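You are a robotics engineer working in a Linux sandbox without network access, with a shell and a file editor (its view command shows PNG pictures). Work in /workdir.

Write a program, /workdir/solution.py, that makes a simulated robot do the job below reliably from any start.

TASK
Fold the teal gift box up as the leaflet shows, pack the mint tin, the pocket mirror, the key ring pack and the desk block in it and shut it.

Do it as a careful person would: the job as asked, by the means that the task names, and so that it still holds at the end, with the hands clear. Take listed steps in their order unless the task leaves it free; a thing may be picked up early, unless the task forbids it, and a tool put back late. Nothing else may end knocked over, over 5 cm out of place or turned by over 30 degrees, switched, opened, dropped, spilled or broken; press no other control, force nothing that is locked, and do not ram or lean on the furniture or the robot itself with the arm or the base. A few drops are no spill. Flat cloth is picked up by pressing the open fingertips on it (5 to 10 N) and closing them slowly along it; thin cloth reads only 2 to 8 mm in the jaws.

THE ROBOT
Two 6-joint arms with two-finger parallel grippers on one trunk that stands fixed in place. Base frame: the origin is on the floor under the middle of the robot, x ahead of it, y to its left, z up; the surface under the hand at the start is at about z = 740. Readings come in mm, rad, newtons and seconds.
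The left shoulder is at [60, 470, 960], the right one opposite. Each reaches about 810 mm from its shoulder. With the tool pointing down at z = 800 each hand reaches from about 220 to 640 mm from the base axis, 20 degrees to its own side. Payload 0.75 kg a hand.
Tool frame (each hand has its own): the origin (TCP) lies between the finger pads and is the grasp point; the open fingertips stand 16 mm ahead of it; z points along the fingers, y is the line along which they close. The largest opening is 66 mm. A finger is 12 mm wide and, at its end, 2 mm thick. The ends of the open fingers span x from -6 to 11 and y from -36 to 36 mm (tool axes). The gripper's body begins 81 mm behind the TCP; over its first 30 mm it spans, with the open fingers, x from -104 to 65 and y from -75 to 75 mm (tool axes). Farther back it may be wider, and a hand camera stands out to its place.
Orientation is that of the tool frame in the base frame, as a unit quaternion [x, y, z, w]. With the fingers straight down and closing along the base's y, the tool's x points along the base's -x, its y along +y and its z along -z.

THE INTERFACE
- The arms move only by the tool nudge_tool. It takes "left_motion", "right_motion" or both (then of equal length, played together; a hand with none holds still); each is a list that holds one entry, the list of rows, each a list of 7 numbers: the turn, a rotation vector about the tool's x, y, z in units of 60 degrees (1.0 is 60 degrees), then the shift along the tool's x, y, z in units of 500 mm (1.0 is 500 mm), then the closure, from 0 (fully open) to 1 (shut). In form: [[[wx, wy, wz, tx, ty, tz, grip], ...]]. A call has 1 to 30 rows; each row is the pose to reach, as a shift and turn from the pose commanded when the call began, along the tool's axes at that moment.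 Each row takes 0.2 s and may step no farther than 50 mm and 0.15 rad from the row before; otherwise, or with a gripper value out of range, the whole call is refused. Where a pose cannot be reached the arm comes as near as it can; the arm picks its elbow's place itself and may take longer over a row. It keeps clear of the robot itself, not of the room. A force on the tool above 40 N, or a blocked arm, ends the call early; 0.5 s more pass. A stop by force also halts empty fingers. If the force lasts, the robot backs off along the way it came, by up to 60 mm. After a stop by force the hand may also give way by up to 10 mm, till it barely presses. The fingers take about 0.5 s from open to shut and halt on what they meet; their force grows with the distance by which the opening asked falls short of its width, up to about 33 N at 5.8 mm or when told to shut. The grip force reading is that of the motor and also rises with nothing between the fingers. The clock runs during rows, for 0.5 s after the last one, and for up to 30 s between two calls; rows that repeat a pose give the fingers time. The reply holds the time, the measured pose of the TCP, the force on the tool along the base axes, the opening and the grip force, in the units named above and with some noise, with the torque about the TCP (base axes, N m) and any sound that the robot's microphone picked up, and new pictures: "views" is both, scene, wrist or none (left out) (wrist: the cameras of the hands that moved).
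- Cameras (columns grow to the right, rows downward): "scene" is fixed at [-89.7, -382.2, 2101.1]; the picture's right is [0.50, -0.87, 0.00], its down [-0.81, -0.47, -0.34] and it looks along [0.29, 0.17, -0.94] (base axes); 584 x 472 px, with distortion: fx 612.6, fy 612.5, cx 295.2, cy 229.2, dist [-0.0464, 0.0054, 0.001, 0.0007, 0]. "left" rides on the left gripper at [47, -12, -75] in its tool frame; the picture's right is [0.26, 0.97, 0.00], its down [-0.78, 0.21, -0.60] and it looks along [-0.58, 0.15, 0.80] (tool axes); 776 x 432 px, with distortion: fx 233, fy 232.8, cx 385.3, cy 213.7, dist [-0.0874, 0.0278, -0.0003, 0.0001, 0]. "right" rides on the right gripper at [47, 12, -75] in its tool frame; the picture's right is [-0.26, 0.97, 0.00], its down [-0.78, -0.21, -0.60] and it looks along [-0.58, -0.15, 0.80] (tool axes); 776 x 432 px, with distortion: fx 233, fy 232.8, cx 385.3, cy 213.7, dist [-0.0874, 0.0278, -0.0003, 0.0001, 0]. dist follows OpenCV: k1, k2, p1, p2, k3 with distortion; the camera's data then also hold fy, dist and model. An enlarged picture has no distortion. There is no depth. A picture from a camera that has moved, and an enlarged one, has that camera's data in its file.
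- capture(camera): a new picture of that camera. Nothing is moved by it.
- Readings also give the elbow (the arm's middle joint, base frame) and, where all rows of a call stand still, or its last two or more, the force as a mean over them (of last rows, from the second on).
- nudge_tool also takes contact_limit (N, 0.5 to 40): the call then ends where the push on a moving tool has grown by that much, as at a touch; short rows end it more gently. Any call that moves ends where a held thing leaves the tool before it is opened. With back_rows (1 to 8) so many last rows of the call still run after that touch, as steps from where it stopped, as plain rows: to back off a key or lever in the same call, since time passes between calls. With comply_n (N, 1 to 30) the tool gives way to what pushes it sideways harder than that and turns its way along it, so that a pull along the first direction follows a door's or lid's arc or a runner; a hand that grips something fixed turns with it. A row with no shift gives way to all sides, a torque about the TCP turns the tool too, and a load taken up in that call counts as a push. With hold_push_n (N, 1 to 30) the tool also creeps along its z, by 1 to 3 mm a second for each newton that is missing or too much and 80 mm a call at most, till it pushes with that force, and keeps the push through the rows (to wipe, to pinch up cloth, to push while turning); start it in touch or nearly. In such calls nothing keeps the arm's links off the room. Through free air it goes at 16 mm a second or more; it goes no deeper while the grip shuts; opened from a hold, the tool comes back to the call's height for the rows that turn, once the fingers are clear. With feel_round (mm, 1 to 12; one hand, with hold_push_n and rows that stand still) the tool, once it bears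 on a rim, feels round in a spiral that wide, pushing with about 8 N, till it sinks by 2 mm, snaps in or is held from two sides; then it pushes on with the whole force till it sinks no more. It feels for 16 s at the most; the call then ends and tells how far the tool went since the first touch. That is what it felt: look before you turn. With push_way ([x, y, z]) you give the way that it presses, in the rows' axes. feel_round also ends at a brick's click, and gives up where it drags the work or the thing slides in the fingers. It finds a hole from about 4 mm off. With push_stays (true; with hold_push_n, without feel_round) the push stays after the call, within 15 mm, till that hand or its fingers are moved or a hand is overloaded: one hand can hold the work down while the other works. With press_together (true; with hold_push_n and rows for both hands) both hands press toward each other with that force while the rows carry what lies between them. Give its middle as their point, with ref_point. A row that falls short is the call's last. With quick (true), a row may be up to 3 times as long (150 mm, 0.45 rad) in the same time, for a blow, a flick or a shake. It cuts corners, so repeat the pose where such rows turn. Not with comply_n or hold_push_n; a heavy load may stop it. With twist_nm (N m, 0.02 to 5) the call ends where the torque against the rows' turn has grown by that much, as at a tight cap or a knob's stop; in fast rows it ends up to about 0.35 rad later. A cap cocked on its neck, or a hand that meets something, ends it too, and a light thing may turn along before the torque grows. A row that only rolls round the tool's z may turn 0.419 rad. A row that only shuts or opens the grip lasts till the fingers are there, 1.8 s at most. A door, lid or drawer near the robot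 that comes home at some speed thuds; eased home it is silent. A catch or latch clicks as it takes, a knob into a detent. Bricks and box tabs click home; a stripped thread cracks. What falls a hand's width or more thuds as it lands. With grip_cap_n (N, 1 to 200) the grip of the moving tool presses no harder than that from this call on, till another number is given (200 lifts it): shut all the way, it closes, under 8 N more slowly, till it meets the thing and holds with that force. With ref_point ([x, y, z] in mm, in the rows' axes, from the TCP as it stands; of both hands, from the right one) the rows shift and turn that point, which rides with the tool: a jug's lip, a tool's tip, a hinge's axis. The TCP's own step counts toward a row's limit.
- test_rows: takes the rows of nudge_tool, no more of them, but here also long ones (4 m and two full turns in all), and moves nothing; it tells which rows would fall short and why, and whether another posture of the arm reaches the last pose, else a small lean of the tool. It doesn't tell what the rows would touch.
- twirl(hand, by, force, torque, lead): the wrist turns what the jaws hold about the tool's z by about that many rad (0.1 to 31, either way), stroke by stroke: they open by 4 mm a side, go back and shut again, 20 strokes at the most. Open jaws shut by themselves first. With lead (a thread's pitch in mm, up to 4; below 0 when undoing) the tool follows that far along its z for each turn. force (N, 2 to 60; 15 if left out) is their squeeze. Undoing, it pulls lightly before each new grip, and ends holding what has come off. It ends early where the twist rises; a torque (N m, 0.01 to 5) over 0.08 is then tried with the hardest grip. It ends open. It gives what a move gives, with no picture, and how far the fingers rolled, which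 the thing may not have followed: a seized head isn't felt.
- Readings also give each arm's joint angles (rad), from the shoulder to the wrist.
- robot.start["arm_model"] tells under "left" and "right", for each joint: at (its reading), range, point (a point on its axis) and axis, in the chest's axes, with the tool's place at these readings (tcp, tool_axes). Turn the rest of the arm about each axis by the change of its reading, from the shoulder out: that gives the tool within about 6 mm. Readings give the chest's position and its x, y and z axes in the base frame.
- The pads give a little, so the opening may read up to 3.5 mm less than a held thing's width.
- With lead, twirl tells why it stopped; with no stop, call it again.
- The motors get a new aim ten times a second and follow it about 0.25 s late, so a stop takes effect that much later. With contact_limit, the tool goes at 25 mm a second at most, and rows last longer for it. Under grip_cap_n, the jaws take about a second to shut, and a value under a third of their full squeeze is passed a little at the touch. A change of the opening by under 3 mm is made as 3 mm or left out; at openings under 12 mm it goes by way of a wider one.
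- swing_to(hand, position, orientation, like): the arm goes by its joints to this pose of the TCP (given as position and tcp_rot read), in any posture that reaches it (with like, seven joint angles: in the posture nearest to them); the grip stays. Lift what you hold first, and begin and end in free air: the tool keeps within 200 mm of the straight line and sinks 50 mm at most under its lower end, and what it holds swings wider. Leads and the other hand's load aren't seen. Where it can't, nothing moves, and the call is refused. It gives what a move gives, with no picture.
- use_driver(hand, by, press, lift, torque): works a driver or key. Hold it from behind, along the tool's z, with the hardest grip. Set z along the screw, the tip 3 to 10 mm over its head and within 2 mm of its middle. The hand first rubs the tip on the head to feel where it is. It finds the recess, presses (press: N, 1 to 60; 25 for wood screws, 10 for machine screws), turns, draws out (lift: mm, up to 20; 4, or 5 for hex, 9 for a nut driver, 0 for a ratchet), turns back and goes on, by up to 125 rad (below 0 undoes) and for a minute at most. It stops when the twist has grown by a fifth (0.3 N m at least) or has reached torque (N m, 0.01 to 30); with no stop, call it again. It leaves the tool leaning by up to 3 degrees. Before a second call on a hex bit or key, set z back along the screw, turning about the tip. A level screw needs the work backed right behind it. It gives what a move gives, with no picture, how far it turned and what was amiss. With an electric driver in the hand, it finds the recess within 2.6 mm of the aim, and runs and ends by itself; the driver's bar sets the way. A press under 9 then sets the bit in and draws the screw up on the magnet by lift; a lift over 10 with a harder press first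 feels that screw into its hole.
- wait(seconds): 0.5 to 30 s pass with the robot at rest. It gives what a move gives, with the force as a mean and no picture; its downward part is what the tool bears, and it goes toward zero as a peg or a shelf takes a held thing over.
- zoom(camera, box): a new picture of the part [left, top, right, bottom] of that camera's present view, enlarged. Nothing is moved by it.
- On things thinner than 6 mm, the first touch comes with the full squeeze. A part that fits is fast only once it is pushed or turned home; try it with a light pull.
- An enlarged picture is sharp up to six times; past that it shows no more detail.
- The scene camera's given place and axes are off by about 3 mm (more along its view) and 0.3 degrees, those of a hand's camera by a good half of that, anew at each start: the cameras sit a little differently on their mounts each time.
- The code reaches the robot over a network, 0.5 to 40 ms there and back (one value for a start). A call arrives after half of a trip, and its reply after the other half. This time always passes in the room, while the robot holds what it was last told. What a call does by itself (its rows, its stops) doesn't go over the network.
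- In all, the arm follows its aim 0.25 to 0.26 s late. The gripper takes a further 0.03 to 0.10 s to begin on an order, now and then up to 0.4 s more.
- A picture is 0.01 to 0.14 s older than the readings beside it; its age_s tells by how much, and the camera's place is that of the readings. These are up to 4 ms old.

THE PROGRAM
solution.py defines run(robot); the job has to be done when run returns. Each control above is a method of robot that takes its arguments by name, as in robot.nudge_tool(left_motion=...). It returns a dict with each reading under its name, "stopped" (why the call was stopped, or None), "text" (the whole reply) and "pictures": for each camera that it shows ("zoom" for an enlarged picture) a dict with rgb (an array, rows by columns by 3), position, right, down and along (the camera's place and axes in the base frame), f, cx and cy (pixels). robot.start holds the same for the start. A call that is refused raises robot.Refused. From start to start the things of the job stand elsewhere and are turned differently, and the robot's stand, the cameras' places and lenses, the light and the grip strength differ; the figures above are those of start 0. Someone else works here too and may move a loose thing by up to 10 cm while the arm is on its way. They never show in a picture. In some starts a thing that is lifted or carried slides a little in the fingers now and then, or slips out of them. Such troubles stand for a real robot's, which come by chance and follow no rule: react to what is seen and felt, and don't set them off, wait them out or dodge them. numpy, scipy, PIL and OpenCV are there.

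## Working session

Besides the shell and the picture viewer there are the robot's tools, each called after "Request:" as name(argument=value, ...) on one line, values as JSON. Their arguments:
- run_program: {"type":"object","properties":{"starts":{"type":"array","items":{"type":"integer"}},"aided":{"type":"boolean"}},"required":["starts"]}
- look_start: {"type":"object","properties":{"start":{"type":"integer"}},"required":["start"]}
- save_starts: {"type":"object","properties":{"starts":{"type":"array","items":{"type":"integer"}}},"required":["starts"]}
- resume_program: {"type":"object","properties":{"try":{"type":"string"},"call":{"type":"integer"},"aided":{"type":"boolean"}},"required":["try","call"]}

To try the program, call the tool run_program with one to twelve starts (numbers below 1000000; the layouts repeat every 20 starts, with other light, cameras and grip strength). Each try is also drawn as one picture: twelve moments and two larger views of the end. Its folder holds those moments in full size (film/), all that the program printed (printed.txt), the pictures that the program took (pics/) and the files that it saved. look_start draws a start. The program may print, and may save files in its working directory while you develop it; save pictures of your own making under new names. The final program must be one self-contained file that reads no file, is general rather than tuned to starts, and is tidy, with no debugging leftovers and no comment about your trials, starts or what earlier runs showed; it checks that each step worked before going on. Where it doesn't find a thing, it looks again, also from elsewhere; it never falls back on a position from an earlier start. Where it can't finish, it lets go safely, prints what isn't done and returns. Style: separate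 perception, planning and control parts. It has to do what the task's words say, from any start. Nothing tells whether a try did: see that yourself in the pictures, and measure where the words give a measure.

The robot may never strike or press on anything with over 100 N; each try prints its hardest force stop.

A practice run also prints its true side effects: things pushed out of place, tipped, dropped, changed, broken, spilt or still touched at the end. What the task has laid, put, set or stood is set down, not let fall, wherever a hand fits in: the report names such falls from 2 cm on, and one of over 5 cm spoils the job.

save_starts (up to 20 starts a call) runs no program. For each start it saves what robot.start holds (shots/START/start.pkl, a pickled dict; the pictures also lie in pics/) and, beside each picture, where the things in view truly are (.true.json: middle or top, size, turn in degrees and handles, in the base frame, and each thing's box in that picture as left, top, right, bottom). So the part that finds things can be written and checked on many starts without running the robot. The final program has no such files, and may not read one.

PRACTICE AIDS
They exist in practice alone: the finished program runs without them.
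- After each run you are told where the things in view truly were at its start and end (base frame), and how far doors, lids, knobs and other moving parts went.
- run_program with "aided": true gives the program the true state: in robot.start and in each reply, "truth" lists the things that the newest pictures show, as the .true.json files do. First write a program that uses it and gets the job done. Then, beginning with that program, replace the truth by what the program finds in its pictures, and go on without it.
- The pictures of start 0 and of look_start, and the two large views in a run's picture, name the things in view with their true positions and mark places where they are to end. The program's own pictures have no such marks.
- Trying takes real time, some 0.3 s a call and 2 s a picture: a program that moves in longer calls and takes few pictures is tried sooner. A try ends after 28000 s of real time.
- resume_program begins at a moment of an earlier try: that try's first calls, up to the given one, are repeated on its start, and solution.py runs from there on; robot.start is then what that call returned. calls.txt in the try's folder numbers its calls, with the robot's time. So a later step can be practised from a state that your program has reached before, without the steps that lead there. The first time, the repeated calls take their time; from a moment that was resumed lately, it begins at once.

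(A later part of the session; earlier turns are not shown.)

Request:
run_program(starts=[0,3,7,13,15,17], aided=true)

```text
start 0: the program ran to its end; ended at 1122 s after 536 calls; force stops 2, the hardest at 42 N; side effects: none; picture: runs/060_start0/film.png
truly, at the start (base frame, mm): teal gift box middle [296.0, -215.0, 741.0], turned -175.0 degrees; mint tin middle [404.0, 89.0, 752.0], turned 54.0 degrees; teal gift box inside top [296.0, -217.0, 743.0], turned -175.0 degrees; pocket mirror middle [372.0, 216.0, 752.0], turned 71.0 degrees; key ring pack middle [323.0, 151.0, 752.0], turned 48.0 degrees; desk block middle [453.0, 151.0, 752.0], turned 47.0 degrees; teal gift box front wall middle [285.0, -89.0, 741.0], turned to -0.0 degrees (shut 90.0, open 0.0); teal gift box wall top middle [283.0, -60.0, 741.0], turned to -0.0 degrees (shut 90.0, open 0.0); order tray middle [388.0, 152.0, 744.0], turned 51.0 degrees; teal gift box left front ear middle [406.0, -77.0, 741.0], turned to -0.0 degrees (shut 90.0, open 0.0); teal gift box inner wall middle [280.0, -33.0, 741.0], turned to 0.0 degrees (shut 90.0, open 0.0); teal gift box left side middle [417.0, -204.0, 741.0], turned to 0.0 degrees (shut 90.0, open 0.0); teal gift box right front ear middle [164.0, -99.0, 741.0], turned to -0.0 degrees (shut 90.0, open 0.0); teal gift box right side middle [175.0, -226.0, 741.0], turned to 0.0 degrees (shut 90.0, open 0.0); teal gift box back wall middle [307.0, -341.0, 741.0], turned to -0.0 degrees (shut 90.0, open 0.0); teal gift box left back ear middle [428.0, -330.0, 741.0], turned to 0.0 degrees (shut 90.0, open 0.0)
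truly, at the end (base frame, mm): teal gift box middle [321.0, -128.0, 742.0], turned -170.0 degrees; mint tin middle [404.0, 89.0, 752.0], turned 54.0 degrees; teal gift box inside top [321.0, -129.0, 743.0], turned -170.0 degrees; pocket mirror middle [372.0, 216.0, 752.0], turned 71.0 degrees; key ring pack middle [323.0, 151.0, 752.0], turned 48.0 degrees; desk block middle [453.0, 151.0, 752.0], turned 47.0 degrees; teal gift box wall top middle [304.0, -30.0, 792.0], turned to 89.3 degrees (shut 90.0, open 0.0); teal gift box inner wall middle [305.0, -34.0, 767.0], turned to 89.9 degrees (shut 90.0, open 0.0); teal gift box front wall middle [304.0, -27.0, 767.0], turned to 89.4 degrees (shut 90.0, open 0.0); teal gift box right front ear middle [238.0, -42.0, 767.0], turned to 89.6 degrees (shut 90.0, open 0.0); teal gift box right side middle [225.0, -144.0, 767.0], turned to 89.3 degrees (shut 90.0, open 0.0); teal gift box left side middle [416.0, -112.0, 767.0], turned to 89.4 degrees (shut 90.0, open 0.0); teal gift box right back ear middle [269.0, -243.0, 767.0], turned to 74.6 degrees (shut 90.0, open 0.0); teal gift box right lid wing middle [273.0, -391.0, 761.0], turned to 93.5 degrees (shut 90.0, open 0.0); teal gift box back wall middle [342.0, -253.0, 742.0], turned to -0.1 degrees (shut 90.0, open 0.0); teal gift box lid middle [362.0, -372.0, 741.0], turned to 0.0 degrees (shut 90.0, open 0.0)
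truly, parts that move: teal gift box front wall turns from 90 (shut) to 0 (open) degrees: -0 at the start, -0.1 to 91.4 on the way, 89.4 at the end; teal gift box wall top turns from 90 (shut) to 0 (open) degrees: -0 at the start, -0.7 to 91.2 on the way, 89.3 at the end; teal gift box left front ear turns from 90 (shut) to 0 (open) degrees: -0 at the start, -43.2 to 138.3 on the way, 89.6 at the end; teal gift box inner wall turns from 90 (shut) to 0 (open) degrees: 0 at the start, 0 to 123.6 on the way, 89.9 at the end; teal gift box left side turns from 90 (shut) to 0 (open) degrees: 0 at the start, 0 to 150.6 on the way, 89.4 at the end; teal gift box right front ear turns from 90 (shut) to 0 (open) degrees: -0 at the start, -32.8 to 148.8 on the way, 89.6 at the end; teal gift box right side turns from 90 (shut) to 0 (open) degrees: 0 at the start, 0 to 147.6 on the way, 89.3 at the end; teal gift box back wall turns from 90 (shut) to 0 (open) degrees: -0 at the start, -0.2 to 0.7 on the way, -0.1 at the end

start 3: the program ran to its end; ended at 957 s after 526 calls; force stops 10, the hardest at 48 N; side effects: none; picture: runs/060_start3/film.png
truly, at the start (base frame, mm): teal gift box middle [319.0, -169.0, 741.0], turned 170.0 degrees; mint tin middle [349.0, 263.0, 752.0], turned -100.0 degrees; teal gift box inside top [318.0, -171.0, 743.0], turned 170.0 degrees; pocket mirror middle [431.0, 161.0, 752.0], turned -83.0 degrees; key ring pack middle [448.0, 241.0, 752.0], turned -106.0 degrees; desk block middle [330.0, 185.0, 752.0], turned -107.0 degrees; teal gift box front wall middle [340.0, -44.0, 741.0], turned to -0.0 degrees (shut 90.0, open 0.0); teal gift box wall top middle [345.0, -16.0, 741.0], turned to -0.0 degrees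 (shut 90.0, open 0.0); teal gift box inner wall middle [349.0, 11.0, 741.0], turned to 0.0 degrees (shut 90.0, open 0.0); teal gift box left front ear middle [460.0, -64.0, 741.0], turned to -0.0 degrees (shut 90.0, open 0.0); teal gift box right front ear middle [220.0, -23.0, 741.0], turned to -0.0 degrees (shut 90.0, open 0.0); teal gift box left side middle [439.0, -189.0, 741.0], turned to 0.0 degrees (shut 90.0, open 0.0); teal gift box right side middle [199.0, -149.0, 741.0], turned to 0.0 degrees (shut 90.0, open 0.0); order tray middle [390.0, 212.0, 744.0], turned -103.0 degrees; teal gift box back wall middle [297.0, -294.0, 741.0], turned to -0.0 degrees (shut 90.0, open 0.0); gift box leaflet middle [619.0, -211.0, 873.0], turned -88.0 degrees
truly, at the end (base frame, mm): teal gift box middle [333.0, -135.0, 742.0], turned 172.0 degrees; mint tin middle [349.0, 263.0, 752.0], turned -100.0 degrees; teal gift box inside top [333.0, -137.0, 743.0], turned 172.0 degrees; pocket mirror middle [431.0, 161.0, 752.0], turned -83.0 degrees; key ring pack middle [448.0, 241.0, 752.0], turned -106.0 degrees; desk block middle [330.0, 185.0, 752.0], turned -107.0 degrees; teal gift box left lid wing middle [396.0, -398.0, 760.0], turned to 70.3 degrees (shut 90.0, open 0.0); teal gift box lid middle [299.0, -381.0, 741.0], turned to 0.0 degrees (shut 90.0, open 0.0); teal gift box left back ear middle [387.0, -250.0, 766.0], turned to 72.8 degrees (shut 90.0, open 0.0); teal gift box back wall middle [316.0, -261.0, 741.0], turned to -0.0 degrees (shut 90.0, open 0.0); teal gift box lid flap middle [283.0, -497.0, 742.0], turned to 0.2 degrees (shut 90.0, open 0.0); teal gift box right back ear middle [250.0, -230.0, 767.0], turned to 74.5 degrees (shut 90.0,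 open 0.0); teal gift box right lid wing middle [188.0, -369.0, 742.0], turned to 0.3 degrees (shut 90.0, open 0.0); teal gift box left side middle [429.0, -149.0, 767.0], turned to 91.0 degrees (shut 90.0, open 0.0); gift box leaflet middle [619.0, -211.0, 873.0], turned -88.0 degrees; order tray middle [390.0, 212.0, 744.0], turned -103.0 degrees
truly, parts that move: teal gift box front wall turns from 90 (shut) to 0 (open) degrees: -0 at the start, -0.1 to 91.3 on the way, 89.4 at the end; teal gift box wall top turns from 90 (shut) to 0 (open) degrees: -0 at the start, -0.6 to 93 on the way, 91.2 at the end; teal gift box inner wall turns from 90 (shut) to 0 (open) degrees: 0 at the start, 0 to 123.8 on the way, 88 at the end; teal gift box left front ear turns from 90 (shut) to 0 (open) degrees: -0 at the start, -49.4 to 136.4 on the way, 89.6 at the end; teal gift box right front ear turns from 90 (shut) to 0 (open) degrees: -0 at the start, -39 to 145 on the way, 89.6 at the end; teal gift box left side turns from 90 (shut) to 0 (open) degrees: 0 at the start, 0 to 152.1 on the way, 91 at the end; teal gift box right side turns from 90 (shut) to 0 (open) degrees: 0 at the start, 0 to 149.3 on the way, 89.5 at the end; teal gift box back wall turns from 90 (shut) to 0 (open) degrees: -0 at the start, -0.5 to 0.2 on the way, -0 at the end

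start 7: the program ran to its end; ended at 1056 s after 598 calls; force stops 4, the hardest at 40 N; side effects: none; picture: runs/060_start7/film.png
truly, at the start (base frame, mm): teal gift box middle [307.0, -256.0, 741.0], turned 175.0 degrees; mint tin middle [449.0, 175.0, 752.0], turned 139.0 degrees; teal gift box inside top [307.0, -258.0, 743.0], turned 175.0 degrees; pocket mirror middle [319.0, 155.0, 752.0], turned 156.0 degrees; key ring pack middle [380.0, 100.0, 752.0], turned 133.0 degrees; desk block middle [391.0, 230.0, 752.0], turned 132.0 degrees; teal gift box left side middle [428.0, -267.0, 741.0], turned to 0.0 degrees (shut 90.0, open 0.0); teal gift box front wall middle [319.0, -130.0, 741.0], turned to -0.0 degrees (shut 90.0, open 0.0); teal gift box left front ear middle [440.0, -140.0, 741.0], turned to -0.0 degrees (shut 90.0, open 0.0); teal gift box wall top middle [321.0, -102.0, 741.0], turned to -0.0 degrees (shut 90.0, open 0.0); order tray middle [384.0, 165.0, 744.0], turned 136.0 degrees; teal gift box inner wall middle [324.0, -74.0, 741.0], turned to 0.0 degrees (shut 90.0, open 0.0); teal gift box right side middle [186.0, -245.0, 741.0], turned to 0.0 degrees (shut 90.0, open 0.0); teal gift box back wall middle [296.0, -383.0, 741.0], turned to -0.0 degrees (shut 90.0, open 0.0); teal gift box right front ear middle [198.0, -118.0, 741.0], turned to -0.0 degrees (shut 90.0, open 0.0); teal gift box left back ear middle [417.0, -393.0, 741.0], turned to 0.0 degrees (shut 90.0, open 0.0)
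truly, at the end (base frame, mm): teal gift box middle [356.0, -140.0, 742.0], turned -179.0 degrees; mint tin middle [449.0, 175.0, 752.0], turned 139.0 degrees; teal gift box inside top [356.0, -142.0, 743.0], turned -179.0 degrees; pocket mirror middle [319.0, 155.0, 752.0], turned 156.0 degrees; key ring pack middle [380.0, 100.0, 752.0], turned 133.0 degrees; desk block middle [391.0, 230.0, 752.0], turned 132.0 degrees; teal gift box left front ear middle [422.0, -38.0, 767.0], turned to 85.9 degrees (shut 90.0, open 0.0); teal gift box inner wall middle [353.0, -30.0, 797.0], turned to 72.5 degrees (shut 90.0, open 0.0); teal gift box wall top middle [353.0, -7.0, 785.0], turned to 34.3 degrees (shut 90.0, open 0.0); order tray middle [384.0, 165.0, 744.0], turned 136.0 degrees; teal gift box left side middle [453.0, -138.0, 767.0], turned to 88.0 degrees (shut 90.0, open 0.0); teal gift box front wall middle [353.0, -23.0, 761.0], turned to 52.1 degrees (shut 90.0, open 0.0); teal gift box right front ear middle [286.0, -42.0, 767.0], turned to 86.5 degrees (shut 90.0, open 0.0); teal gift box left back ear middle [430.0, -246.0, 767.0], turned to 69.4 degrees (shut 90.0, open 0.0); teal gift box right side middle [259.0, -142.0, 767.0], turned to 88.9 degrees (shut 90.0, open 0.0); teal gift box back wall middle [359.0, -267.0, 742.0], turned to -0.0 degrees (shut 90.0, open 0.0)
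truly, parts that move: teal gift box left side turns from 90 (shut) to 0 (open) degrees: 0 at the start, 0 to 150.5 on the way, 88 at the end; teal gift box front wall turns from 90 (shut) to 0 (open) degrees: -0 at the start, -0.1 to 90.6 on the way, 52.1 at the end; teal gift box left front ear turns from 90 (shut) to 0 (open) degrees: -0 at the start, -42.1 to 136.3 on the way, 85.9 at the end; teal gift box wall top turns from 90 (shut) to 0 (open) degrees: -0 at the start, -0.1 to 61.9 on the way, 34.3 at the end; teal gift box inner wall turns from 90 (shut) to 0 (open) degrees: 0 at the start, 0 to 122.5 on the way, 72.5 at the end; teal gift box right side turns from 90 (shut) to 0 (open) degrees: 0 at the start, 0 to 157.9 on the way, 88.9 at the end; teal gift box back wall turns from 90 (shut) to 0 (open) degrees: -0 at the start, -0.3 to 0.6 on the way, -0 at the end; teal gift box right front ear turns from 90 (shut) to 0 (open) degrees: -0 at the start, -69.1 to 146.4 on the way, 86.5 at the end

start 13: the program ran to its end; ended at 1175 s after 618 calls; force stops 1, the hardest at 40 N; side effects: none; picture: runs/060_start13/film.png
truly, at the start (base frame, mm): teal gift box middle [417.0, -102.0, 741.0], turned 159.0 degrees; mint tin middle [398.0, 260.0, 752.0], turned -87.0 degrees; teal gift box inside top [416.0, -104.0, 743.0], turned 159.0 degrees; pocket mirror middle [502.0, 180.0, 752.0], turned -70.0 degrees; key ring pack middle [500.0, 262.0, 752.0], turned -93.0 degrees; desk block middle [398.0, 180.0, 752.0], turned -94.0 degrees; order tray middle [450.0, 220.0, 744.0], turned -90.0 degrees; teal gift box right front ear middle [349.0, 60.0, 741.0], turned to -0.0 degrees (shut 90.0, open 0.0); teal gift box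 inner wall middle [482.0, 69.0, 741.0], turned to 0.0 degrees (shut 90.0, open 0.0); teal gift box right side middle [303.0, -59.0, 741.0], turned to 0.0 degrees (shut 90.0, open 0.0); teal gift box wall top middle [472.0, 43.0, 741.0], turned to -0.0 degrees (shut 90.0, open 0.0); teal gift box right back ear middle [259.0, -177.0, 741.0], turned to 0.0 degrees (shut 90.0, open 0.0); teal gift box back wall middle [372.0, -221.0, 741.0], turned to -0.0 degrees (shut 90.0, open 0.0); teal gift box front wall middle [462.0, 16.0, 741.0], turned to -0.0 degrees (shut 90.0, open 0.0); teal gift box left side middle [531.0, -145.0, 741.0], turned to 0.0 degrees (shut 90.0, open 0.0); teal gift box left back ear middle [486.0, -263.0, 741.0], turned to 0.0 degrees (shut 90.0, open 0.0)
truly, at the end (base frame, mm): teal gift box middle [403.0, -132.0, 742.0], turned -180.0 degrees; mint tin middle [398.0, 260.0, 752.0], turned -87.0 degrees; teal gift box inside top [403.0, -134.0, 743.0], turned -180.0 degrees; pocket mirror middle [502.0, 180.0, 752.0], turned -70.0 degrees; key ring pack middle [500.0, 262.0, 752.0], turned -93.0 degrees; desk block middle [398.0, 180.0, 752.0], turned -94.0 degrees; teal gift box right lid wing middle [296.0, -384.0, 753.0], turned to 35.7 degrees (shut 90.0, open 0.0); teal gift box right back ear middle [334.0, -238.0, 767.0], turned to 73.1 degrees (shut 90.0, open 0.0); teal gift box lid middle [404.0, -380.0, 741.0], turned to 0.0 degrees (shut 90.0, open 0.0); teal gift box back wall middle [404.0, -259.0, 742.0], turned to -0.0 degrees (shut 90.0, open 0.0); teal gift box lid flap middle [405.0, -497.0, 742.0], turned to 0.2 degrees (shut 90.0, open 0.0); teal gift box left lid wing middle [496.0, -383.0, 761.0], turned to 91.5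 degrees (shut 90.0, open 0.0); teal gift box left back ear middle [475.0, -239.0, 767.0], turned to 70.6 degrees (shut 90.0, open 0.0); teal gift box right side middle [306.0, -132.0, 767.0], turned to 88.9 degrees (shut 90.0, open 0.0); order tray middle [450.0, 220.0, 744.0], turned -90.0 degrees; teal gift box left side middle [501.0, -131.0, 767.0], turned to 88.8 degrees (shut 90.0, open 0.0)
truly, parts that move: teal gift box right front ear turns from 90 (shut) to 0 (open) degrees: -0 at the start, -39.1 to 151 on the way, 89.6 at the end; teal gift box inner wall turns from 90 (shut) to 0 (open) degrees: 0 at the start, 0 to 123.2 on the way, 97.2 at the end; teal gift box right side turns from 90 (shut) to 0 (open) degrees: 0 at the start, 0 to 149.3 on the way, 88.9 at the end; teal gift box wall top turns from 90 (shut) to 0 (open) degrees: -0 at the start, -0.1 to 83.8 on the way, 81.9 at the end; teal gift box right back ear turns from 90 (shut) to 0 (open) degrees: 0 at the start, -39.2 to 129.5 on the way, 73.1 at the end; teal gift box back wall turns from 90 (shut) to 0 (open) degrees: -0 at the start, -1.2 to 0.6 on the way, -0 at the end; teal gift box front wall turns from 90 (shut) to 0 (open) degrees: -0 at the start, -0.2 to 90.7 on the way, 89.5 at the end; teal gift box left side turns from 90 (shut) to 0 (open) degrees: 0 at the start, 0 to 154.3 on the way, 88.8 at the end

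start 15: the program ran to its end; ended at 1138 s after 542 calls; force stops 2, the hardest at 44 N; side effects: none; picture: runs/060_start15/film.png
truly, at the start (base frame, mm): teal gift box middle [377.0, -240.0, 741.0], turned -164.0 degrees; mint tin middle [297.0, 126.0, 752.0], turned -86.0 degrees; teal gift box inside top [378.0, -241.0, 743.0], turned -164.0 degrees; pocket mirror middle [402.0, 48.0, 752.0], turned -69.0 degrees; key ring pack middle [399.0, 130.0, 752.0], turned -92.0 degrees; desk block middle [298.0, 46.0, 752.0], turned -93.0 degrees; order tray middle [349.0, 87.0, 744.0], turned -89.0 degrees; teal gift box inner wall middle [327.0, -64.0, 741.0], turned to 0.0 degrees (shut 90.0, open 0.0); teal gift box front wall middle [342.0, -118.0, 741.0], turned to -0.0 degrees (shut 90.0, open 0.0); teal gift box wall top middle [334.0, -90.0, 741.0], turned to -0.0 degrees (shut 90.0, open 0.0); teal gift box right front ear middle [225.0, -151.0, 741.0], turned to -0.0 degrees (shut 90.0, open 0.0); teal gift box left front ear middle [459.0, -83.0, 741.0], turned to -0.0 degrees (shut 90.0, open 0.0); teal gift box right side middle [261.0, -273.0, 741.0], turned to 0.0 degrees (shut 90.0, open 0.0); teal gift box left side middle [494.0, -206.0, 741.0], turned to 0.0 degrees (shut 90.0, open 0.0); white printed t-shirt middle [436.0, 366.0, 764.0], its own corners (two of the hem, then the upper outer ends) [[429.0, 395.0, 741.0], [417.0, 373.0, 741.0], [459.0, 316.0, 741.0], [356.0, 382.0, 747.0]], the middle of its top edge [497.0, 366.0, 750.0], 23% lying open; teal gift box back wall middle [413.0, -361.0, 741.0], turned to -0.0 degrees (shut 90.0, open 0.0)
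truly, at the end (base frame, mm): teal gift box middle [324.0, -122.0, 742.0], turned -170.0 degrees; mint tin middle [297.0, 126.0, 752.0], turned -86.0 degrees; teal gift box inside top [325.0, -123.0, 743.0], turned -170.0 degrees; pocket mirror middle [402.0, 48.0, 752.0], turned -69.0 degrees; key ring pack middle [399.0, 130.0, 752.0], turned -92.0 degrees; desk block middle [298.0, 46.0, 752.0], turned -93.0 degrees; teal gift box wall top middle [307.0, -25.0, 792.0], turned to 88.4 degrees (shut 90.0, open 0.0); teal gift box inner wall middle [308.0, -29.0, 767.0], turned to 90.8 degrees (shut 90.0, open 0.0); teal gift box front wall middle [306.0, -22.0, 767.0], turned to 89.4 degrees (shut 90.0, open 0.0); teal gift box right front ear middle [240.0, -37.0, 767.0], turned to 89.6 degrees (shut 90.0, open 0.0); teal gift box right side middle [229.0, -139.0, 767.0], turned to 89.2 degrees (shut 90.0, open 0.0); teal gift box left side middle [420.0, -104.0, 767.0], turned to 89.1 degrees (shut 90.0, open 0.0); teal gift box right back ear middle [275.0, -237.0, 767.0], turned to 76.0 degrees (shut 90.0, open 0.0); teal gift box right lid wing middle [280.0, -386.0, 761.0], turned to 93.7 degrees (shut 90.0, open 0.0); teal gift box back wall middle [347.0, -246.0, 742.0], turned to -0.0 degrees (shut 90.0, open 0.0); teal gift box lid middle [369.0, -366.0, 741.0], turned to 0.0 degrees (shut 90.0, open 0.0)
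truly, parts that move: teal gift box inner wall turns from 90 (shut) to 0 (open) degrees: 0 at the start, 0 to 123.4 on the way, 90.8 at the end; teal gift box front wall turns from 90 (shut) to 0 (open) degrees: -0 at the start, -0.1 to 90.6 on the way, 89.4 at the end; teal gift box wall top turns from 90 (shut) to 0 (open) degrees: -0 at the start, -0.2 to 90.3 on the way, 88.4 at the end; teal gift box right front ear turns from 90 (shut) to 0 (open) degrees: -0 at the start, -32.3 to 147.9 on the way, 89.6 at the end; teal gift box left front ear turns from 90 (shut) to 0 (open) degrees: -0 at the start, -54.5 to 135.1 on the way, 89.6 at the end; teal gift box right side turns from 90 (shut) to 0 (open) degrees: 0 at the start, 0 to 147.8 on the way, 89.2 at the end; teal gift box left side turns from 90 (shut) to 0 (open) degrees: 0 at the start, 0 to 153.3 on the way, 89.1 at the end; teal gift box back wall turns from 90 (shut) to 0 (open) degrees: -0 at the start, -0.6 to 0.4 on the way, -0 at the end

start 17: the program ran to its end; ended at 651 s after 339 calls; force stops 2, the hardest at 40 N; side effects: none; picture: runs/060_start17/film.png
truly, at the start (base frame, mm): teal gift box middle [373.0, -258.0, 741.0], turned -179.0 degrees; mint tin middle [383.0, 142.0, 752.0], turned -105.0 degrees; teal gift box inside top [373.0, -260.0, 743.0], turned -179.0 degrees; pocket mirror middle [457.0, 33.0, 752.0], turned -88.0 degrees; key ring pack middle [481.0, 112.0, 752.0], turned -111.0 degrees; desk block middle [358.0, 65.0, 752.0], turned -112.0 degrees; teal gift box right side middle [251.0, -261.0, 741.0], turned to 0.0 degrees (shut 90.0, open 0.0); order tray middle [420.0, 87.0, 744.0], turned -108.0 degrees; teal gift box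 front wall middle [370.0, -132.0, 741.0], turned to -0.0 degrees (shut 90.0, open 0.0); teal gift box back wall middle [376.0, -385.0, 741.0], turned to -0.0 degrees (shut 90.0, open 0.0); teal gift box inner wall middle [368.0, -75.0, 741.0], turned to 0.0 degrees (shut 90.0, open 0.0); teal gift box right front ear middle [248.0, -134.0, 741.0], turned to -0.0 degrees (shut 90.0, open 0.0); teal gift box wall top middle [369.0, -103.0, 741.0], turned to -0.0 degrees (shut 90.0, open 0.0); teal gift box left side middle [495.0, -255.0, 741.0], turned to 0.0 degrees (shut 90.0, open 0.0); teal gift box right back ear middle [255.0, -388.0, 741.0], turned to 0.0 degrees (shut 90.0, open 0.0); teal gift box left front ear middle [491.0, -128.0, 741.0], turned to -0.0 degrees (shut 90.0, open 0.0)
truly, at the end (base frame, mm): teal gift box middle [356.0, -139.0, 742.0], turned -179.0 degrees; mint tin middle [383.0, 142.0, 752.0], turned -105.0 degrees; teal gift box inside top [356.0, -141.0, 743.0], turned -179.0 degrees; pocket mirror middle [457.0, 33.0, 752.0], turned -88.0 degrees; key ring pack middle [481.0, 112.0, 752.0], turned -111.0 degrees; desk block middle [358.0, 65.0, 752.0], turned -112.0 degrees; teal gift box left front ear middle [422.0, -37.0, 768.0], turned to 85.6 degrees (shut 90.0, open 0.0); teal gift box inner wall middle [353.0, -29.0, 796.0], turned to 75.0 degrees (shut 90.0, open 0.0); teal gift box right front ear middle [285.0, -41.0, 768.0], turned to 85.7 degrees (shut 90.0, open 0.0); teal gift box wall top middle [352.0, -7.0, 784.0], turned to 33.2 degrees (shut 90.0, open 0.0); teal gift box left side middle [453.0, -137.0, 767.0], turned to 87.7 degrees (shut 90.0, open 0.0); teal gift box front wall middle [353.0, -22.0, 761.0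], turned to 51.8 degrees (shut 90.0, open 0.0); teal gift box right side middle [258.0, -142.0, 767.0], turned to 87.9 degrees (shut 90.0, open 0.0); order tray middle [420.0, 87.0, 744.0], turned -108.0 degrees; teal gift box left back ear middle [430.0, -245.0, 768.0], turned to 70.1 degrees (shut 90.0, open 0.0); teal gift box right back ear middle [288.0, -246.0, 768.0], turned to 75.9 degrees (shut 90.0, open 0.0)
truly, parts that move: teal gift box right side turns from 90 (shut) to 0 (open) degrees: 0 at the start, 0 to 148.8 on the way, 87.9 at the end; teal gift box front wall turns from 90 (shut) to 0 (open) degrees: -0 at the start, -0.1 to 90.6 on the way, 51.8 at the end; teal gift box back wall turns from 90 (shut) to 0 (open) degrees: -0 at the start, -0.2 to 0.4 on the way, -0 at the end; teal gift box inner wall turns from 90 (shut) to 0 (open) degrees: 0 at the start, 0 to 126.7 on the way, 75 at the end; teal gift box right front ear turns from 90 (shut) to 0 (open) degrees: -0 at the start, -30.4 to 138.5 on the way, 85.7 at the end; teal gift box wall top turns from 90 (shut) to 0 (open) degrees: -0 at the start, -0.2 to 59.7 on the way, 33.2 at the end; teal gift box left side turns from 90 (shut) to 0 (open) degrees: 0 at the start, 0 to 147 on the way, 87.7 at the end; teal gift box right back ear turns from 90 (shut) to 0 (open) degrees: 0 at the start, -31 to 133.8 on the way, 75.9 at the end
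```

```bash
cd /workdir; cat > dev/l.sh <<'E'
#!/bin/bash
# l.sh run_dir from_ckpt [to_ckpt] : compact log
sed -n "/CKPT $2/,/CKPT ${3:-zzz}/p" /workdir/runs/$1/out.txt | grep -v "TEXT.*stopped in row" | sed "s/stopped in row/row/; s/'//g; s/the force on the tool pas.*/FORCE/; s/ lfe=9[01]//; s/ rfe=9[01]//" | cut -c1-${W:-150}
E
chmod +x dev/l.sh; dev/l.sh 060_start0 raise_front; dev/l.sh 060_start17 raise_front
```

```text
CKPT raise_front call 331 t 684 wall 1757 cpu 36
t686 c334 r [331 -203 181] e[8.7 5.6 1.1] z-0.8 [72, 423] 
t698 c340 r [353 -142 180] e[7.2 5.5 1.1] z-0.6 [62, 447] fw=51 wt=13 iw=51 rs=84 ls=84
t704 c344 l [355 -140 181] e[8.5 7.0 1.3] z1.3 [205, 511] fw=50 wt=14 iw=52 rs=85 ls=84
   c349 front fw=91 wt=19 iw=68 ls=83 rs=85 lfe=92 [347 -146 741] l e[-1 -1 3] F-3 w58.0 r e[-1 -1 2] F27 w0.0
   c353 front fw=90 wt=36 iw=115 ls=86 rs=86 [348 -147 741] l e[0 -2 7] F6 w21.2 r e[0 -1 2] F27 w0.0
   c356 front fw=91 wt=54 iw=124 ls=87 rs=87 [348 -147 741] l e[-0 -1 6] F5 w9.2 r e[0 -1 2] F28 w0.0
t735 c362 r [353 -140 181] e[4.8 7.4 0.9] z0.6 [48, 324] 
   c367 ridge True fw=90 wt=61 iw=119 ls=88 rs=88 [349 -148 742] l e[0 -2 5] F5 w8.4 r e[-2 -1 1] F20 w0.0
   c369 tabs fw=90 wt=64 iw=116 [349 -148 743] l e[1 -2 5] F3 w8.4 r e[-2 -0 3] F32 w0.0
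  TEXT 370 [heard: click, click]
   c371 tabs fw=90 wt=91 iw=90 [350 -148 742] l e[1 -2 1] F15 w8.8 r e[-1 -1 0] F31 w0.0
   c373 tabs fw=90 wt=91 iw=89 [350 -148 742] l e[-0 -2 1] F15 w8.8 r e[0 -0 -2] F-3 w0.0
t758 c380 l [356 -142 182] e[6.9 5.2 1.2] z-0.1 [157, 330] fw=90 wt=84(89!) iw=95(90!) rs=89 ls=90
CKPT lock_front call 381 t 762 wall 2011 cpu 40
t765 c384 r [356 -139 182] e[6.8 8.2 1.2] z-2.0 [181, 358] 
t793 c396 r [356 -139 181] e[6.9 8.2 1.0] z-1.5 [183, 343] llw=13(8!)
t816 c406 r [350 -140 180] e[6.5 9.5 1.2] z-0.8 [157, 333] llw=25(29!)
t842 c415 r [344 -142 181] e[6.7 9.4 1.0] z-0.4 [159, 349] llw=71(74!)
t875 c424 r [344 -145 181] e[8.0 8.2 0.9] z-1.8 [260, 347] llw=95
t878 c427 r [345 -147 181] e[8.4 5.6 1.0] z-0.9 [52, 342] wt=73(89!)
t890 c433 r [404 -141 180] e[8.1 8.5 0.9] z-0.8 [274, 368] 
t923 c446 r [408 -138 181] e[8.3 8.8 1.3] z-0.1 [242, 388] rlw=22(25!)
t946 c457 r [412 -137 182] e[8.1 9.5 1.0] z0.1 [254, 354] rlw=41(44!)
t971 c466 r [417 -136 182] e[8.3 8.7 1.1] z0.3 [264, 364] rlw=77(80!)
t998 c475 r [424 -135 182] e[8.2 8.1 0.7] z-0.4 [269, 368] rlw=93
t1002 c478 r [424 -136 182] e[9.1 6.8 1.0] z-1.2 [47, 330] wt=66(89!)
t1013 c484 r [407 -136 181] e[8.0 10.0 0.8] z-0.8 [94, 312] 
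t1047 c497 r [406 -128 181] e[8.0 9.5 1.1] z-0.5 [65, 325] lf=27
  STOP c501 [fold_flap, pinch_and_roll, dev_move] row 8 (right hand): FORCE
t1061 c508 r [415 -114 181] e[6.9 9.5 0.7] z-0.8 [60, 317] lf=49
t1065 c511 r [417 -117 181] e[9.2 6.5 1.1] z-1.6 [50, 307] wt=65(89!)
t1077 c517 r [405 -137 180] e[7.5 9.5 1.1] z-0.4 [62, 316] lf=49
t1103 c526 r [406 -136 181] e[7.3 9.0 1.0] z-0.5 [51, 328] lf=80
CKPT crease_lid_flaps call 526 t 1103 wall 2946 cpu 52
t1107 c529 r [407 -139 181] e[8.8 6.4 1.1] z-1.1 [48, 301] wt=64(89!)
t1122 c536 l [328 -124 190] e[7.4 3.7 0.6] z-1.1 [48, 301] wt=64(89!)
FAILED ", line 1540, in look
    fit = track(self.box, views, searches)
  File "solution.py", line 2134, in track
    fit = _track(box, views, searches)
  File "solution.py", line 487, in track
    box.angles.update(best_folds(box, views, options))
                      ~~~~~~~~~~^^^^^^^^^^^^^^^^^^^^^
  File "solution.py", line 390, in best_folds
    _, owner, teal = cast(frames, view.eye, rays, moving, rest)
                     ~~~~^^^^^^^^^^^^^^^^^^^^^^^^^^^^^^^^^^^^^^
  File "solution.py", line 331, in cast
    teal[hit] = solid.teal[facing][rates[:, hit][facing].argmin(0)]
                                   ~~~~~~~~~~~~~~~~~~~~~~~~~~~~^^^
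ValueError: attempt to get argmin of an empty sequence

end wall 2991
CKPT raise_front call 303 t 595 wall 1545 cpu 34
t597 c306 r [329 -205 180] e[-2.4 -0.3 0.1] z-0.2 [46, 397] wt=11(0!) iw=60(71!) rbe=71(76!)
t609 c312 r [354 -140 180] e[-1.4 -0.1 -0.4] z-1.2 [58, 347] fw=49 wt=13(0!) iw=57(71!) rs=82 ls=82 rbe=71(76!)
t614 c316 l [355 -140 180] e[-0.7 0.3 -0.3] z2.1 [185, 355] fw=48 wt=17(0!) iw=55(71!) rs=82 ls=82 rbe=71(76!)
   c321 front fw=90 wt=3 iw=87 ls=81 rs=82 [356 -139 741] l e[-1 -1 2] F-1 w57.4 r e[-1 -0 2] F25 w0.0
   c325 front fw=90 wt=28 iw=120 ls=86 rs=86 [357 -139 741] l e[1 -3 7] F8 w22.9 r e[-0 -0 2] F24 w0.0
   c328 front fw=91 wt=53 iw=123 ls=87 rs=87 [357 -139 741] l e[1 -1 6] F6 w9.4 r e[0 -0 1] F25 w0.0
t647 c335 r [356 -139 181] e[-1.8 1.2 0.3] z-0.3 [25, 320] rs=82(88!) ls=82(88!) rbe=71(76!)
  STOP c335 [lock_front, double_front, press_tabs] the box is not where it was
FAILED d.command[:3, 3].tolist(),
        ^^^^^^^^^^^^^^^^^^^^^^^^^^^^^^^^^^^^^^^^^^^^^^^^^
        orientation=Rotation.from_matrix(hand.command[:3, :3]).as_quat().tolist(),
        ^^^^^^^^^^^^^^^^^^^^^^^^^^^^^^^^^^^^^^^^^^^^^^^^^^^^^^^^^^^^^^^^^^^^^^^^^^
        like=np.insert(hand.aim, 2, 0).tolist()))
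        ^^^^^^^^^^^^^^^^^^^^^^^^^^^^^^^^^^^^^^^^
  File "solution.py", line 2098, in call
    r = getattr(s.r, name)(**k); s.n += 1; s.t = r.get(time_s, s.t)
    return self._answer()
           ~~~~~~~~~~~~^^
Refused: it found no way there; nothing moved

end wall 1731
```

```bash
cd /workdir; W=135 dev/l.sh 060_start7 raise_front | grep -v "front fw" | head -42; W=130 dev/l.sh 060_start13 raise_front | grep -v "front fw" | head -60
```

```text
CKPT raise_front call 383 t 762 wall 1918 cpu 42
t765 c386 r [329 -204 179] e[-5.1 -3.9 -0.5] z-0.4 [80, 343] 
t775 c392 r [353 -139 180] e[-4.7 -4.3 -0.1] z-0.9 [58, 311] fw=50 wt=11 iw=55 rs=89 ls=80
t781 c396 l [353 -139 180] e[-4.3 -4.3 0.0] z1.9 [163, 251] fw=49 wt=13 iw=54 rs=89 ls=80
  STOP c399 [lock_front, double_front, w] row 30 (right hand): FORCE
t801 c408 l [354 -164 182] e[-5.3 -4.8 -0.2] z-0.0 [213, 204] fw=51 wt=13 iw=53(56!) rs=89 ls=80
t808 c412 r [354 -164 182] e[-4.9 -4.5 -0.5] z-0.1 [81, 375] 
t818 c418 r [354 -141 180] e[-4.3 -4.3 -0.1] z-0.6 [68, 318] fw=51 wt=11 iw=55 rs=89 ls=79
t823 c422 l [354 -141 180] e[-4.5 -4.2 0.1] z1.5 [153, 256] fw=51 wt=11 iw=56 rs=89 ls=79
t854 c440 r [356 -144 180] e[-3.6 -6.7 -0.4] z-0.5 [44, 228] ls=79(88!)
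   c445 ridge False fw=90 wt=60 iw=120 ls=88 rs=89 [359 -138 741] l e[2 -2 6] F7 w8.3 r e[-6 -10 -20] F2 w0.0
   c447 tabs fw=90 wt=60 iw=120 [359 -138 741] l e[2 -3 6] F7 w8.3 r e[1 -2 -1] F-2 w0.0
   c449 tabs fw=90 wt=60 iw=120 [359 -138 741] l e[2 -3 6] F7 w8.3 r e[1 -2 1] F-1 w0.0
t863 c451 r [356 -144 180] e[-3.6 -6.0 -0.4] z-0.7 [43, 222] ls=79(88!)
   c456 ridge False fw=90 wt=60 iw=120 ls=88 rs=89 [359 -138 741] l e[2 -3 6] F7 w8.3 r e[-6 -10 -23] F2 w0.0
   c458 tabs fw=90 wt=60 iw=120 [359 -138 741] l e[2 -3 6] F6 w8.3 r e[1 -2 -0] F-1 w0.0
   c460 tabs fw=90 wt=60 iw=120 [359 -138 741] l e[2 -3 6] F7 w8.3 r e[1 -2 1] F-2 w0.0
t872 c462 r [356 -145 180] e[-3.8 -6.3 -0.4] z-0.3 [43, 226] ls=79(88!)
   c467 ridge False fw=90 wt=60 iw=120 ls=88 rs=89 [359 -139 741] l e[2 -3 6] F7 w8.3 r e[-6 -9 -22] F2 w0.0
   c469 tabs fw=90 wt=60 iw=119 [359 -139 741] l e[2 -3 6] F6 w8.3 r e[1 -0 -3] F-2 w0.0
   c471 tabs fw=90 wt=60 iw=119 [359 -139 741] l e[2 -3 6] F7 w8.3 r e[1 -0 -2] F-2 w0.0
t892 c478 l [355 -144 181] e[-4.9 -5.7 -0.3] z-0.2 [141, 205] fw=51 wt=33 iw=74 rs=89 ls=89(86!)
t897 c482 r [355 -142 180] e[-4.5 -4.1 -0.5] z-0.8 [66, 308] fw=52 wt=36 iw=70 rs=89 ls=88(86!)
t903 c486 l [356 -144 181] e[-4.1 -6.2 -0.1] z1.7 [133, 242] fw=51 wt=33 iw=73 rs=89 ls=88(86!)
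t935 c504 r [357 -144 181] e[-3.7 -6.5 -0.2] z-0.5 [46, 237] 
   c509 ridge False fw=90 wt=60 iw=120 ls=88 rs=89 [360 -139 742] l e[1 0 1] F2 w8.3 r e[-6 -9 -21] F2 w0.0
   c511 tabs fw=90 wt=60 iw=120 [360 -139 742] l e[1 0 1] F2 w8.3 r e[1 -3 -1] F-2 w0.0
   c513 tabs fw=90 wt=60 iw=120 [360 -139 742] l e[1 -0 1] F2 w8.3 r e[1 -2 0] F-2 w0.0
t944 c515 r [356 -145 181] e[-3.3 -6.4 -0.4] z-0.6 [46, 229] 
   c520 ridge False fw=90 wt=60 iw=120 ls=88 rs=89 [360 -139 741] l e[1 -0 1] F2 w8.3 r e[-6 -9 -23] F3 w0.0
   c522 tabs fw=90 wt=60 iw=120 [360 -139 741] l e[1 -0 1] F3 w8.3 r e[1 -1 -2] F-2 w0.0
   c524 tabs fw=90 wt=60 iw=120 [360 -139 741] l e[1 -0 1] F2 w8.3 r e[1 -1 -1] F-2 w0.0
t953 c526 r [356 -145 181] e[-3.3 -5.6 -0.4] z-0.5 [48, 227] 
   c531 ridge False fw=90 wt=60 iw=120 ls=88 rs=89 [360 -139 741] l e[1 -1 1] F3 w8.3 r e[-6 -8 -21] F1 w0.0
   c533 tabs fw=90 wt=60 iw=120 [360 -139 741] l e[1 -1 1] F2 w8.3 r e[2 -1 -1] F-3 w0.0
   c535 tabs fw=90 wt=60 iw=120 [360 -139 741] l e[1 -1 1] F3 w8.3 r e[1 -0 -0] F-1 w0.0
t973 c542 l [355 -145 181] e[-4.9 -5.5 0.0] z-0.5 [154, 209] fw=51 wt=35 iw=73 rs=89 ls=90(86!)
t978 c546 r [355 -143 180] e[-4.3 -4.1 -0.1] z-0.7 [66, 303] fw=52 wt=36 iw=71 rs=89 ls=88(86!)
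t984 c550 l [356 -145 181] e[-4.7 -6.1 -0.3] z1.3 [130, 262] fw=51 wt=33 iw=73 rs=89 ls=88(86!)
t1015 c568 r [354 -145 181] e[-4.1 -5.5 -0.5] z-0.5 [49, 226] 
   c573 ridge True fw=90 wt=60 iw=119 ls=88 rs=89 [358 -140 742] l e[-1 -1 -0] F0 w8.6 r e[-1 -1 -3] F17 w0.0
   c575 tabs fw=90 wt=62 iw=118 [358 -140 742] l e[-1 -1 -0] F1 w8.6 r e[-19 -11 -37] F9 w0.0
CKPT raise_front call 348 t 704 wall 1790 cpu 40
t707 c351 r [329 -203 180] e[0.9 -2.1 -0.9] z-0.8 [99, 278] wt=30(10!) iw=32(58!) lfe=76(82!)
t718 c357 r [352 -144 180] e[1.1 -4.2 -0.7] z0.6 [61, 344] fw=46(50!) wt=10 iw=57 rs=87 ls=80 lfe=75(81!)
t723 c361 l [355 -144 180] e[3.5 -4.7 -0.8] z2.5 [151, 355] fw=50 wt=9 iw=53(58!) rs=87 ls=79 lfe=74(81!)
t754 c379 r [354 -147 180] e[0.8 -4.1 -0.9] z0.4 [43, 285] 
   c384 ridge False fw=90 wt=60 iw=120 ls=88 rs=88 [353 -144 742] l e[2 -2 2] F3 w8.6 r e[-6 -11 -22] F2 w0.0
   c386 tabs fw=90 wt=60 iw=120 [353 -144 742] l e[2 -2 2] F2 w8.6 r e[0 -3 -4] F-3 w0.0
   c388 tabs fw=90 wt=60 iw=120 [353 -144 742] l e[2 -2 2] F4 w8.6 r e[1 -3 -3] F-2 w0.0
t763 c390 r [354 -148 180] e[0.6 -4.5 -0.7] z1.2 [52, 289] lbe=75(71!)
   c395 ridge True fw=90 wt=61 iw=119 ls=88 rs=88 [353 -144 742] l e[3 -2 2] F3 w8.6 r e[-4 -1 -1] F18 w0.0
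   c397 tabs fw=90 wt=63 iw=117 [354 -144 741] l e[3 -3 2] F4 w8.6 r e[-16 -11 -33] F12 w0.0
   c399 tabs fw=90 wt=63 iw=117 [354 -144 741] l e[3 -2 -0] F14 w8.6 r e[-18 -12 -36] F10 w0.0
   c401 tabs fw=90 wt=63 iw=117 [354 -144 741] l e[1 -2 -5] F14 w9.0 r e[-19 -12 -36] F9 w0.0
   c404 tabs fw=90 wt=63 iw=117 [354 -144 741] l e[1 -2 -4] F20 w8.6 r e[-19 -11 -37] F10 w0.0
   c407 tabs fw=90 wt=63 iw=117 [354 -143 742] l e[1 -2 -3] F20 w9.0 r e[-3 1 -3] F-2 w0.0
   c409 tabs fw=90 wt=62 iw=118 [352 -141 755] l e[-1 -0 0] F0 w9.0 r e[-3 1 -2] F-2 w0.0
t795 c411 r [349 -140 181] e[-2.6 1.1 -1.1] z-4.5 [60, 232] ls=83(88!) lbe=76(71!)
   c416 ridge True fw=90 wt=62 iw=117 ls=88 rs=88 [351 -141 752] l e[-2 -1 2] F0 w9.0 r e[-0 1 5] F22 w0.0
   c418 tabs fw=90 wt=74 iw=106 [352 -141 753] l e[-2 -1 2] F-0 w9.0 r e[-0 0 6] F31 w0.0
  TEXT 419 [heard: click, click]
   c420 tabs fw=90 wt=83 iw=98 [348 -138 742] l e[-3 4 -11] F7 w9.0 r e[-6 1 3] F35 w0.0
   c422 tabs fw=90 wt=84 iw=97 [348 -138 742] l e[-3 4 -11] F10 w9.0 r e[-4 1 -4] F-3 w0.0
t819 c429 l [351 -145 180] e[2.5 -6.7 -0.7] z3.1 [166, 294] fw=85(90!) wt=79(82!) iw=97 rs=89 ls=87 lbe=76(71!)
CKPT lock_front call 430 t 823 wall 2212 cpu 45
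t825 c433 r [347 -141 181] e[-1.4 -2.3 -0.0] z-0.6 [228, 293] lbe=76(71!)
t852 c445 r [345 -142 179] e[-0.3 -2.9 -0.3] z-0.9 [211, 322] lbe=76(71!) llw=15(11!)
  TEXT 452 ["right hand out of reach, approached as far as the arm can: row 4 (row 4: the arm cant take that pose from this postur
  STOP c452 [fold_flap, pry, dev_move] out of reach
t880 c459 r [331 -138 176] e[0.8 -0.7 -1.1] z-0.0 [184, 277] lbe=76(71!) llw=29(33!)
t907 c468 r [329 -144 176] e[2.0 -7.1 -0.8] z-0.5 [76, 184] fw=85(90!) lbe=76(71!)
t916 c474 r [351 -137 180] e[-0.6 -2.9 -0.6] z-0.1 [197, 283] lbe=76(71!) llw=76
t950 c483 r [345 -138 179] e[-0.7 -2.6 -0.3] z-0.3 [316, 283] lbe=76(71!) llw=90
t953 c486 r [345 -142 178] e[-0.0 -6.6 -0.6] z0.1 [47, 276] fw=85(90!) lbe=76(71!)
t963 c492 r [406 -135 179] e[3.0 -1.8 -0.8] z3.4 [227, 340] lbe=77(71!)
t975 c500 r [403 -135 179] e[3.4 -1.7 -1.1] z3.5 [230, 335] lbe=77(71!)
t988 c508 r [400 -136 178] e[3.0 -1.4 -0.9] z3.4 [235, 334] lbe=77(71!)
t1000 c516 r [397 -137 177] e[2.7 -1.6 -0.8] z3.7 [234, 340] lbe=76(71!)
t1012 c524 r [397 -137 177] e[3.3 -1.9 -1.0] z3.7 [233, 342] lbe=75(71!)
t1025 c532 r [395 -137 177] e[3.4 -1.5 -1.1] z3.3 [233, 336] lbe=75(71!)
t1037 c540 r [393 -137 177] e[3.3 -1.5 -1.2] z3.8 [255, 324] lbe=75(71!)
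t1049 c548 r [390 -137 176] e[3.0 -1.2 -1.1] z3.8 [262, 325] lbe=75(71!)
t1062 c556 r [389 -137 176] e[3.3 -1.3 -1.3] z4.1 [273, 324] lbe=75(71!)
  TEXT 559 ["right hand out of reach, approached as far as the arm can: row 2 (row 2: the arm would meet the robots body; short by
  STOP c559 [fold_flap, pry, dev_move] out of reach
t1073 c566 r [386 -143 176] e[0.5 -7.1 -0.9] z0.0 [42, 291] fw=84(90!) wt=75(82!) lbe=75(71!)
t1085 c572 r [405 -136 180] e[2.6 -1.8 -0.9] z3.5 [266, 335] lbe=75(71!)
t1097 c580 r [402 -137 179] e[3.1 -1.4 -1.1] z3.6 [278, 333] lbe=76(71!)
t1114 c590 r [401 -137 179] e[3.1 -1.7 -1.0] z3.6 [264, 345] lbe=75(71!)
t1126 c598 r [400 -137 178] e[3.2 -1.6 -0.7] z3.5 [266, 337] 
t1153 c610 r [401 -136 179] e[3.5 -1.1 -1.0] z3.2 [289, 337] rlw=8(14!)
FAILED the right lid wing does not come up
end wall 3132
```

```bash
cd /workdir; W=130 dev/l.sh 060_start3 raise_front | grep -v "front fw" | head -44;  W=130 dev/l.sh 060_start15 raise_front | grep  "STOP\|ridge\|tabs\|CKPT\|rror\|click"; for s in 0 3 7 13 15 17; do dev/l.sh 060_start$s find_blank raise_front | grep "STOP"; done
```

```text
CKPT raise_front call 317 t 634 wall 1628 cpu 35
t637 c320 r [330 -207 181] e[3.5 4.9 0.7] z-0.0 [60, 349] wt=40(14!) iw=26(54!)
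t648 c326 r [354 -139 180] e[3.9 5.9 0.3] z-2.3 [57, 340] fw=46 wt=16 iw=52 rs=85 ls=87
t654 c330 l [357 -137 180] e[6.3 7.5 1.0] z2.0 [187, 310] fw=46 wt=16 iw=53 rs=85 ls=87(84!)
t686 c348 r [354 -141 181] e[2.7 4.9 0.9] z0.3 [55, 262] 
   c353 ridge True fw=90 wt=60 iw=119 ls=88 rs=88 [352 -146 742] l e[1 -3 7] F8 w8.4 r e[-2 -0 1] F17 w0.0
   c355 tabs fw=90 wt=63 iw=116 [352 -146 742] l e[1 -3 7] F5 w8.4 r e[-2 -1 2] F32 w0.0
  TEXT 356 [heard: click, click]
   c357 tabs fw=90 wt=92 iw=88 [352 -146 742] l e[1 -3 7] F20 w9.0 r e[-1 -2 -1] F29 w0.0
   c359 tabs fw=90 wt=93 iw=88 [352 -146 742] l e[1 -3 6] F20 w9.0 r e[-0 -1 -1] F-2 w0.0
t709 c366 l [357 -140 181] e[4.8 5.8 0.7] z-0.3 [149, 241] fw=89 wt=85(91!) iw=95(88!) rs=89 ls=92(90!)
CKPT lock_front call 367 t 713 wall 1883 cpu 39
t716 c370 r [355 -138 181] e[3.3 8.1 0.7] z-1.9 [171, 347] 
  TEXT 379 ["right hand out of reach, approached as far as the arm can: row 4 (row 4: the arm cant take that pose from this postur
  STOP c379 [fold_flap, pry, dev_move] out of reach
t746 c386 r [349 -134 179] e[3.5 9.4 0.4] z-1.4 [176, 343] llw=-0(8!)
  TEXT 396 ["right hand out of reach, approached as far as the arm can: row 5 (row 5: the arm cant take that pose from this postur
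  STOP c396 [fold_flap, pry, dev_move] out of reach
t784 c403 r [343 -132 177] e[3.2 7.8 0.2] z-0.6 [127, 331] llw=-0(32!)
  STOP c406 [fold_flap, pry, dev_move] row 12 (right hand): FORCE
t794 c413 r [344 -131 177] e[4.1 8.5 -0.2] z1.4 [173, 323] llw=-0(32!)
  STOP c416 [fold_flap, pry, dev_move] row 13 (right hand): FORCE
t805 c423 r [342 -131 176] e[3.5 8.3 -0.0] z1.7 [157, 328] llw=-0(32!)
  STOP c426 [fold_flap, pry, dev_move] row 10 (right hand): FORCE
t816 c433 r [343 -132 176] e[3.2 8.1 0.2] z0.8 [172, 321] llw=-0(32!)
  STOP c436 [fold_flap, pry, dev_move] row 11 (right hand): FORCE
t827 c443 r [344 -131 176] e[3.5 8.4 -0.2] z1.2 [169, 330] llw=-0(32!)
  STOP c446 [fold_flap, pry, dev_move] row 12 (right hand): FORCE
t838 c453 r [344 -132 176] e[3.6 8.2 -0.3] z1.1 [170, 321] llw=-0(32!)
t864 c465 r [341 -129 176] e[3.8 9.6 -0.0] z-0.7 [147, 351] llw=41(44!)
t891 c474 r [336 -136 177] e[3.6 4.9 0.4] z-0.5 [79, 299] wt=77(91!) iw=94(88!)
t902 c480 r [354 -137 179] e[3.0 7.1 0.3] z-1.1 [142, 339] llw=69
  STOP c483 [fold_flap, fold_over, dev_move] row 11 (right hand): FORCE
t912 c490 r [347 -133 177] e[3.3 7.0 0.3] z-1.5 [137, 329] llw=69
  STOP c493 [fold_flap, fold_over, dev_move] row 9 (right hand): FORCE
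t923 c500 r [339 -129 174] e[3.5 7.2 0.2] z-0.7 [137, 324] llw=69
t926 c503 r [339 -131 174] e[3.2 5.0 0.4] z0.3 [49, 323] wt=75(91!) iw=94(88!)
t936 c509 r [354 -136 179] e[4.0 7.4 -0.0] z-0.9 [177, 344] llw=69
  STOP c512 [fold_flap, fold_over, dev_move] row 9 (right hand): FORCE
t946 c519 r [346 -132 176] e[3.6 7.4 0.1] z-1.4 [135, 345] llw=69
  STOP c522 [fold_flap, fold_over, dev_move] row 14 (right hand): FORCE
FAILED the left lid wing does not come up
end wall 2496
CKPT raise_front call 338 t 695 wall 1768 cpu 38
   c374 ridge False fw=90 wt=59 iw=120 ls=88 rs=88 [350 -141 742] l e[-1 -3 4] F5 w8.0 r e[-5 -9 -21] F3 w0.0
   c376 tabs fw=90 wt=59 iw=120 [350 -141 742] l e[-1 -3 4] F5 w8.0 r e[0 -2 -2] F-3 w0.0
   c378 tabs fw=90 wt=59 iw=120 [350 -141 742] l e[-1 -3 4] F4 w8.0 r e[1 -2 0] F-2 w0.0
   c385 ridge True fw=90 wt=60 iw=120 ls=88 rs=88 [350 -141 742] l e[-0 -3 4] F6 w8.0 r e[-3 -1 -1] F18 w0.0
   c387 tabs fw=90 wt=60 iw=119 [351 -141 742] l e[-0 -3 4] F5 w8.0 r e[-3 -1 1] F33 w0.0
  TEXT 388 [heard: click, click]
   c389 tabs fw=90 wt=90 iw=91 [351 -141 742] l e[-0 -3 2] F17 w9.0 r e[-3 -2 -2] F27 w0.0
   c391 tabs fw=90 wt=90 iw=90 [351 -141 742] l e[-1 -3 1] F15 w9.0 r e[-1 -1 -0] F-2 w0.0
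CKPT lock_front call 399 t 786 wall 2061 cpu 43
  STOP c476 [fold_flap, pinch_and_roll, dev_move] row 14 (right hand): FORCE
CKPT crease_lid_flaps call 532 t 1118 wall 2957 cpu 54
ValueError: attempt to get argmin of an empty sequence
  STOP c144 [fold_flap, fold_over, dev_move] row 8 (right hand): FORCE
  STOP c124 [fold_flap, pinch_and_roll, dev_move] row 9 (right hand): FORCE
  STOP c66 [fold_flap, pry, dev_move] row 2 (right hand): FORCE
  STOP c149 [fold_flap, pinch_and_roll, dev_move] row 7 (right hand): FORCE
  STOP c123 [fold_flap, pry, dev_move] row 6 (right hand): FORCE
  STOP c149 [fold_flap, fold_over, dev_move] row 5 (right hand): FORCE
  STOP c57 [fold_flap, pry, dev_move] row 3 (right hand): FORCE
  STOP c122 [fold_flap, pinch_and_roll, dev_move] row 11 (right hand): FORCE
```

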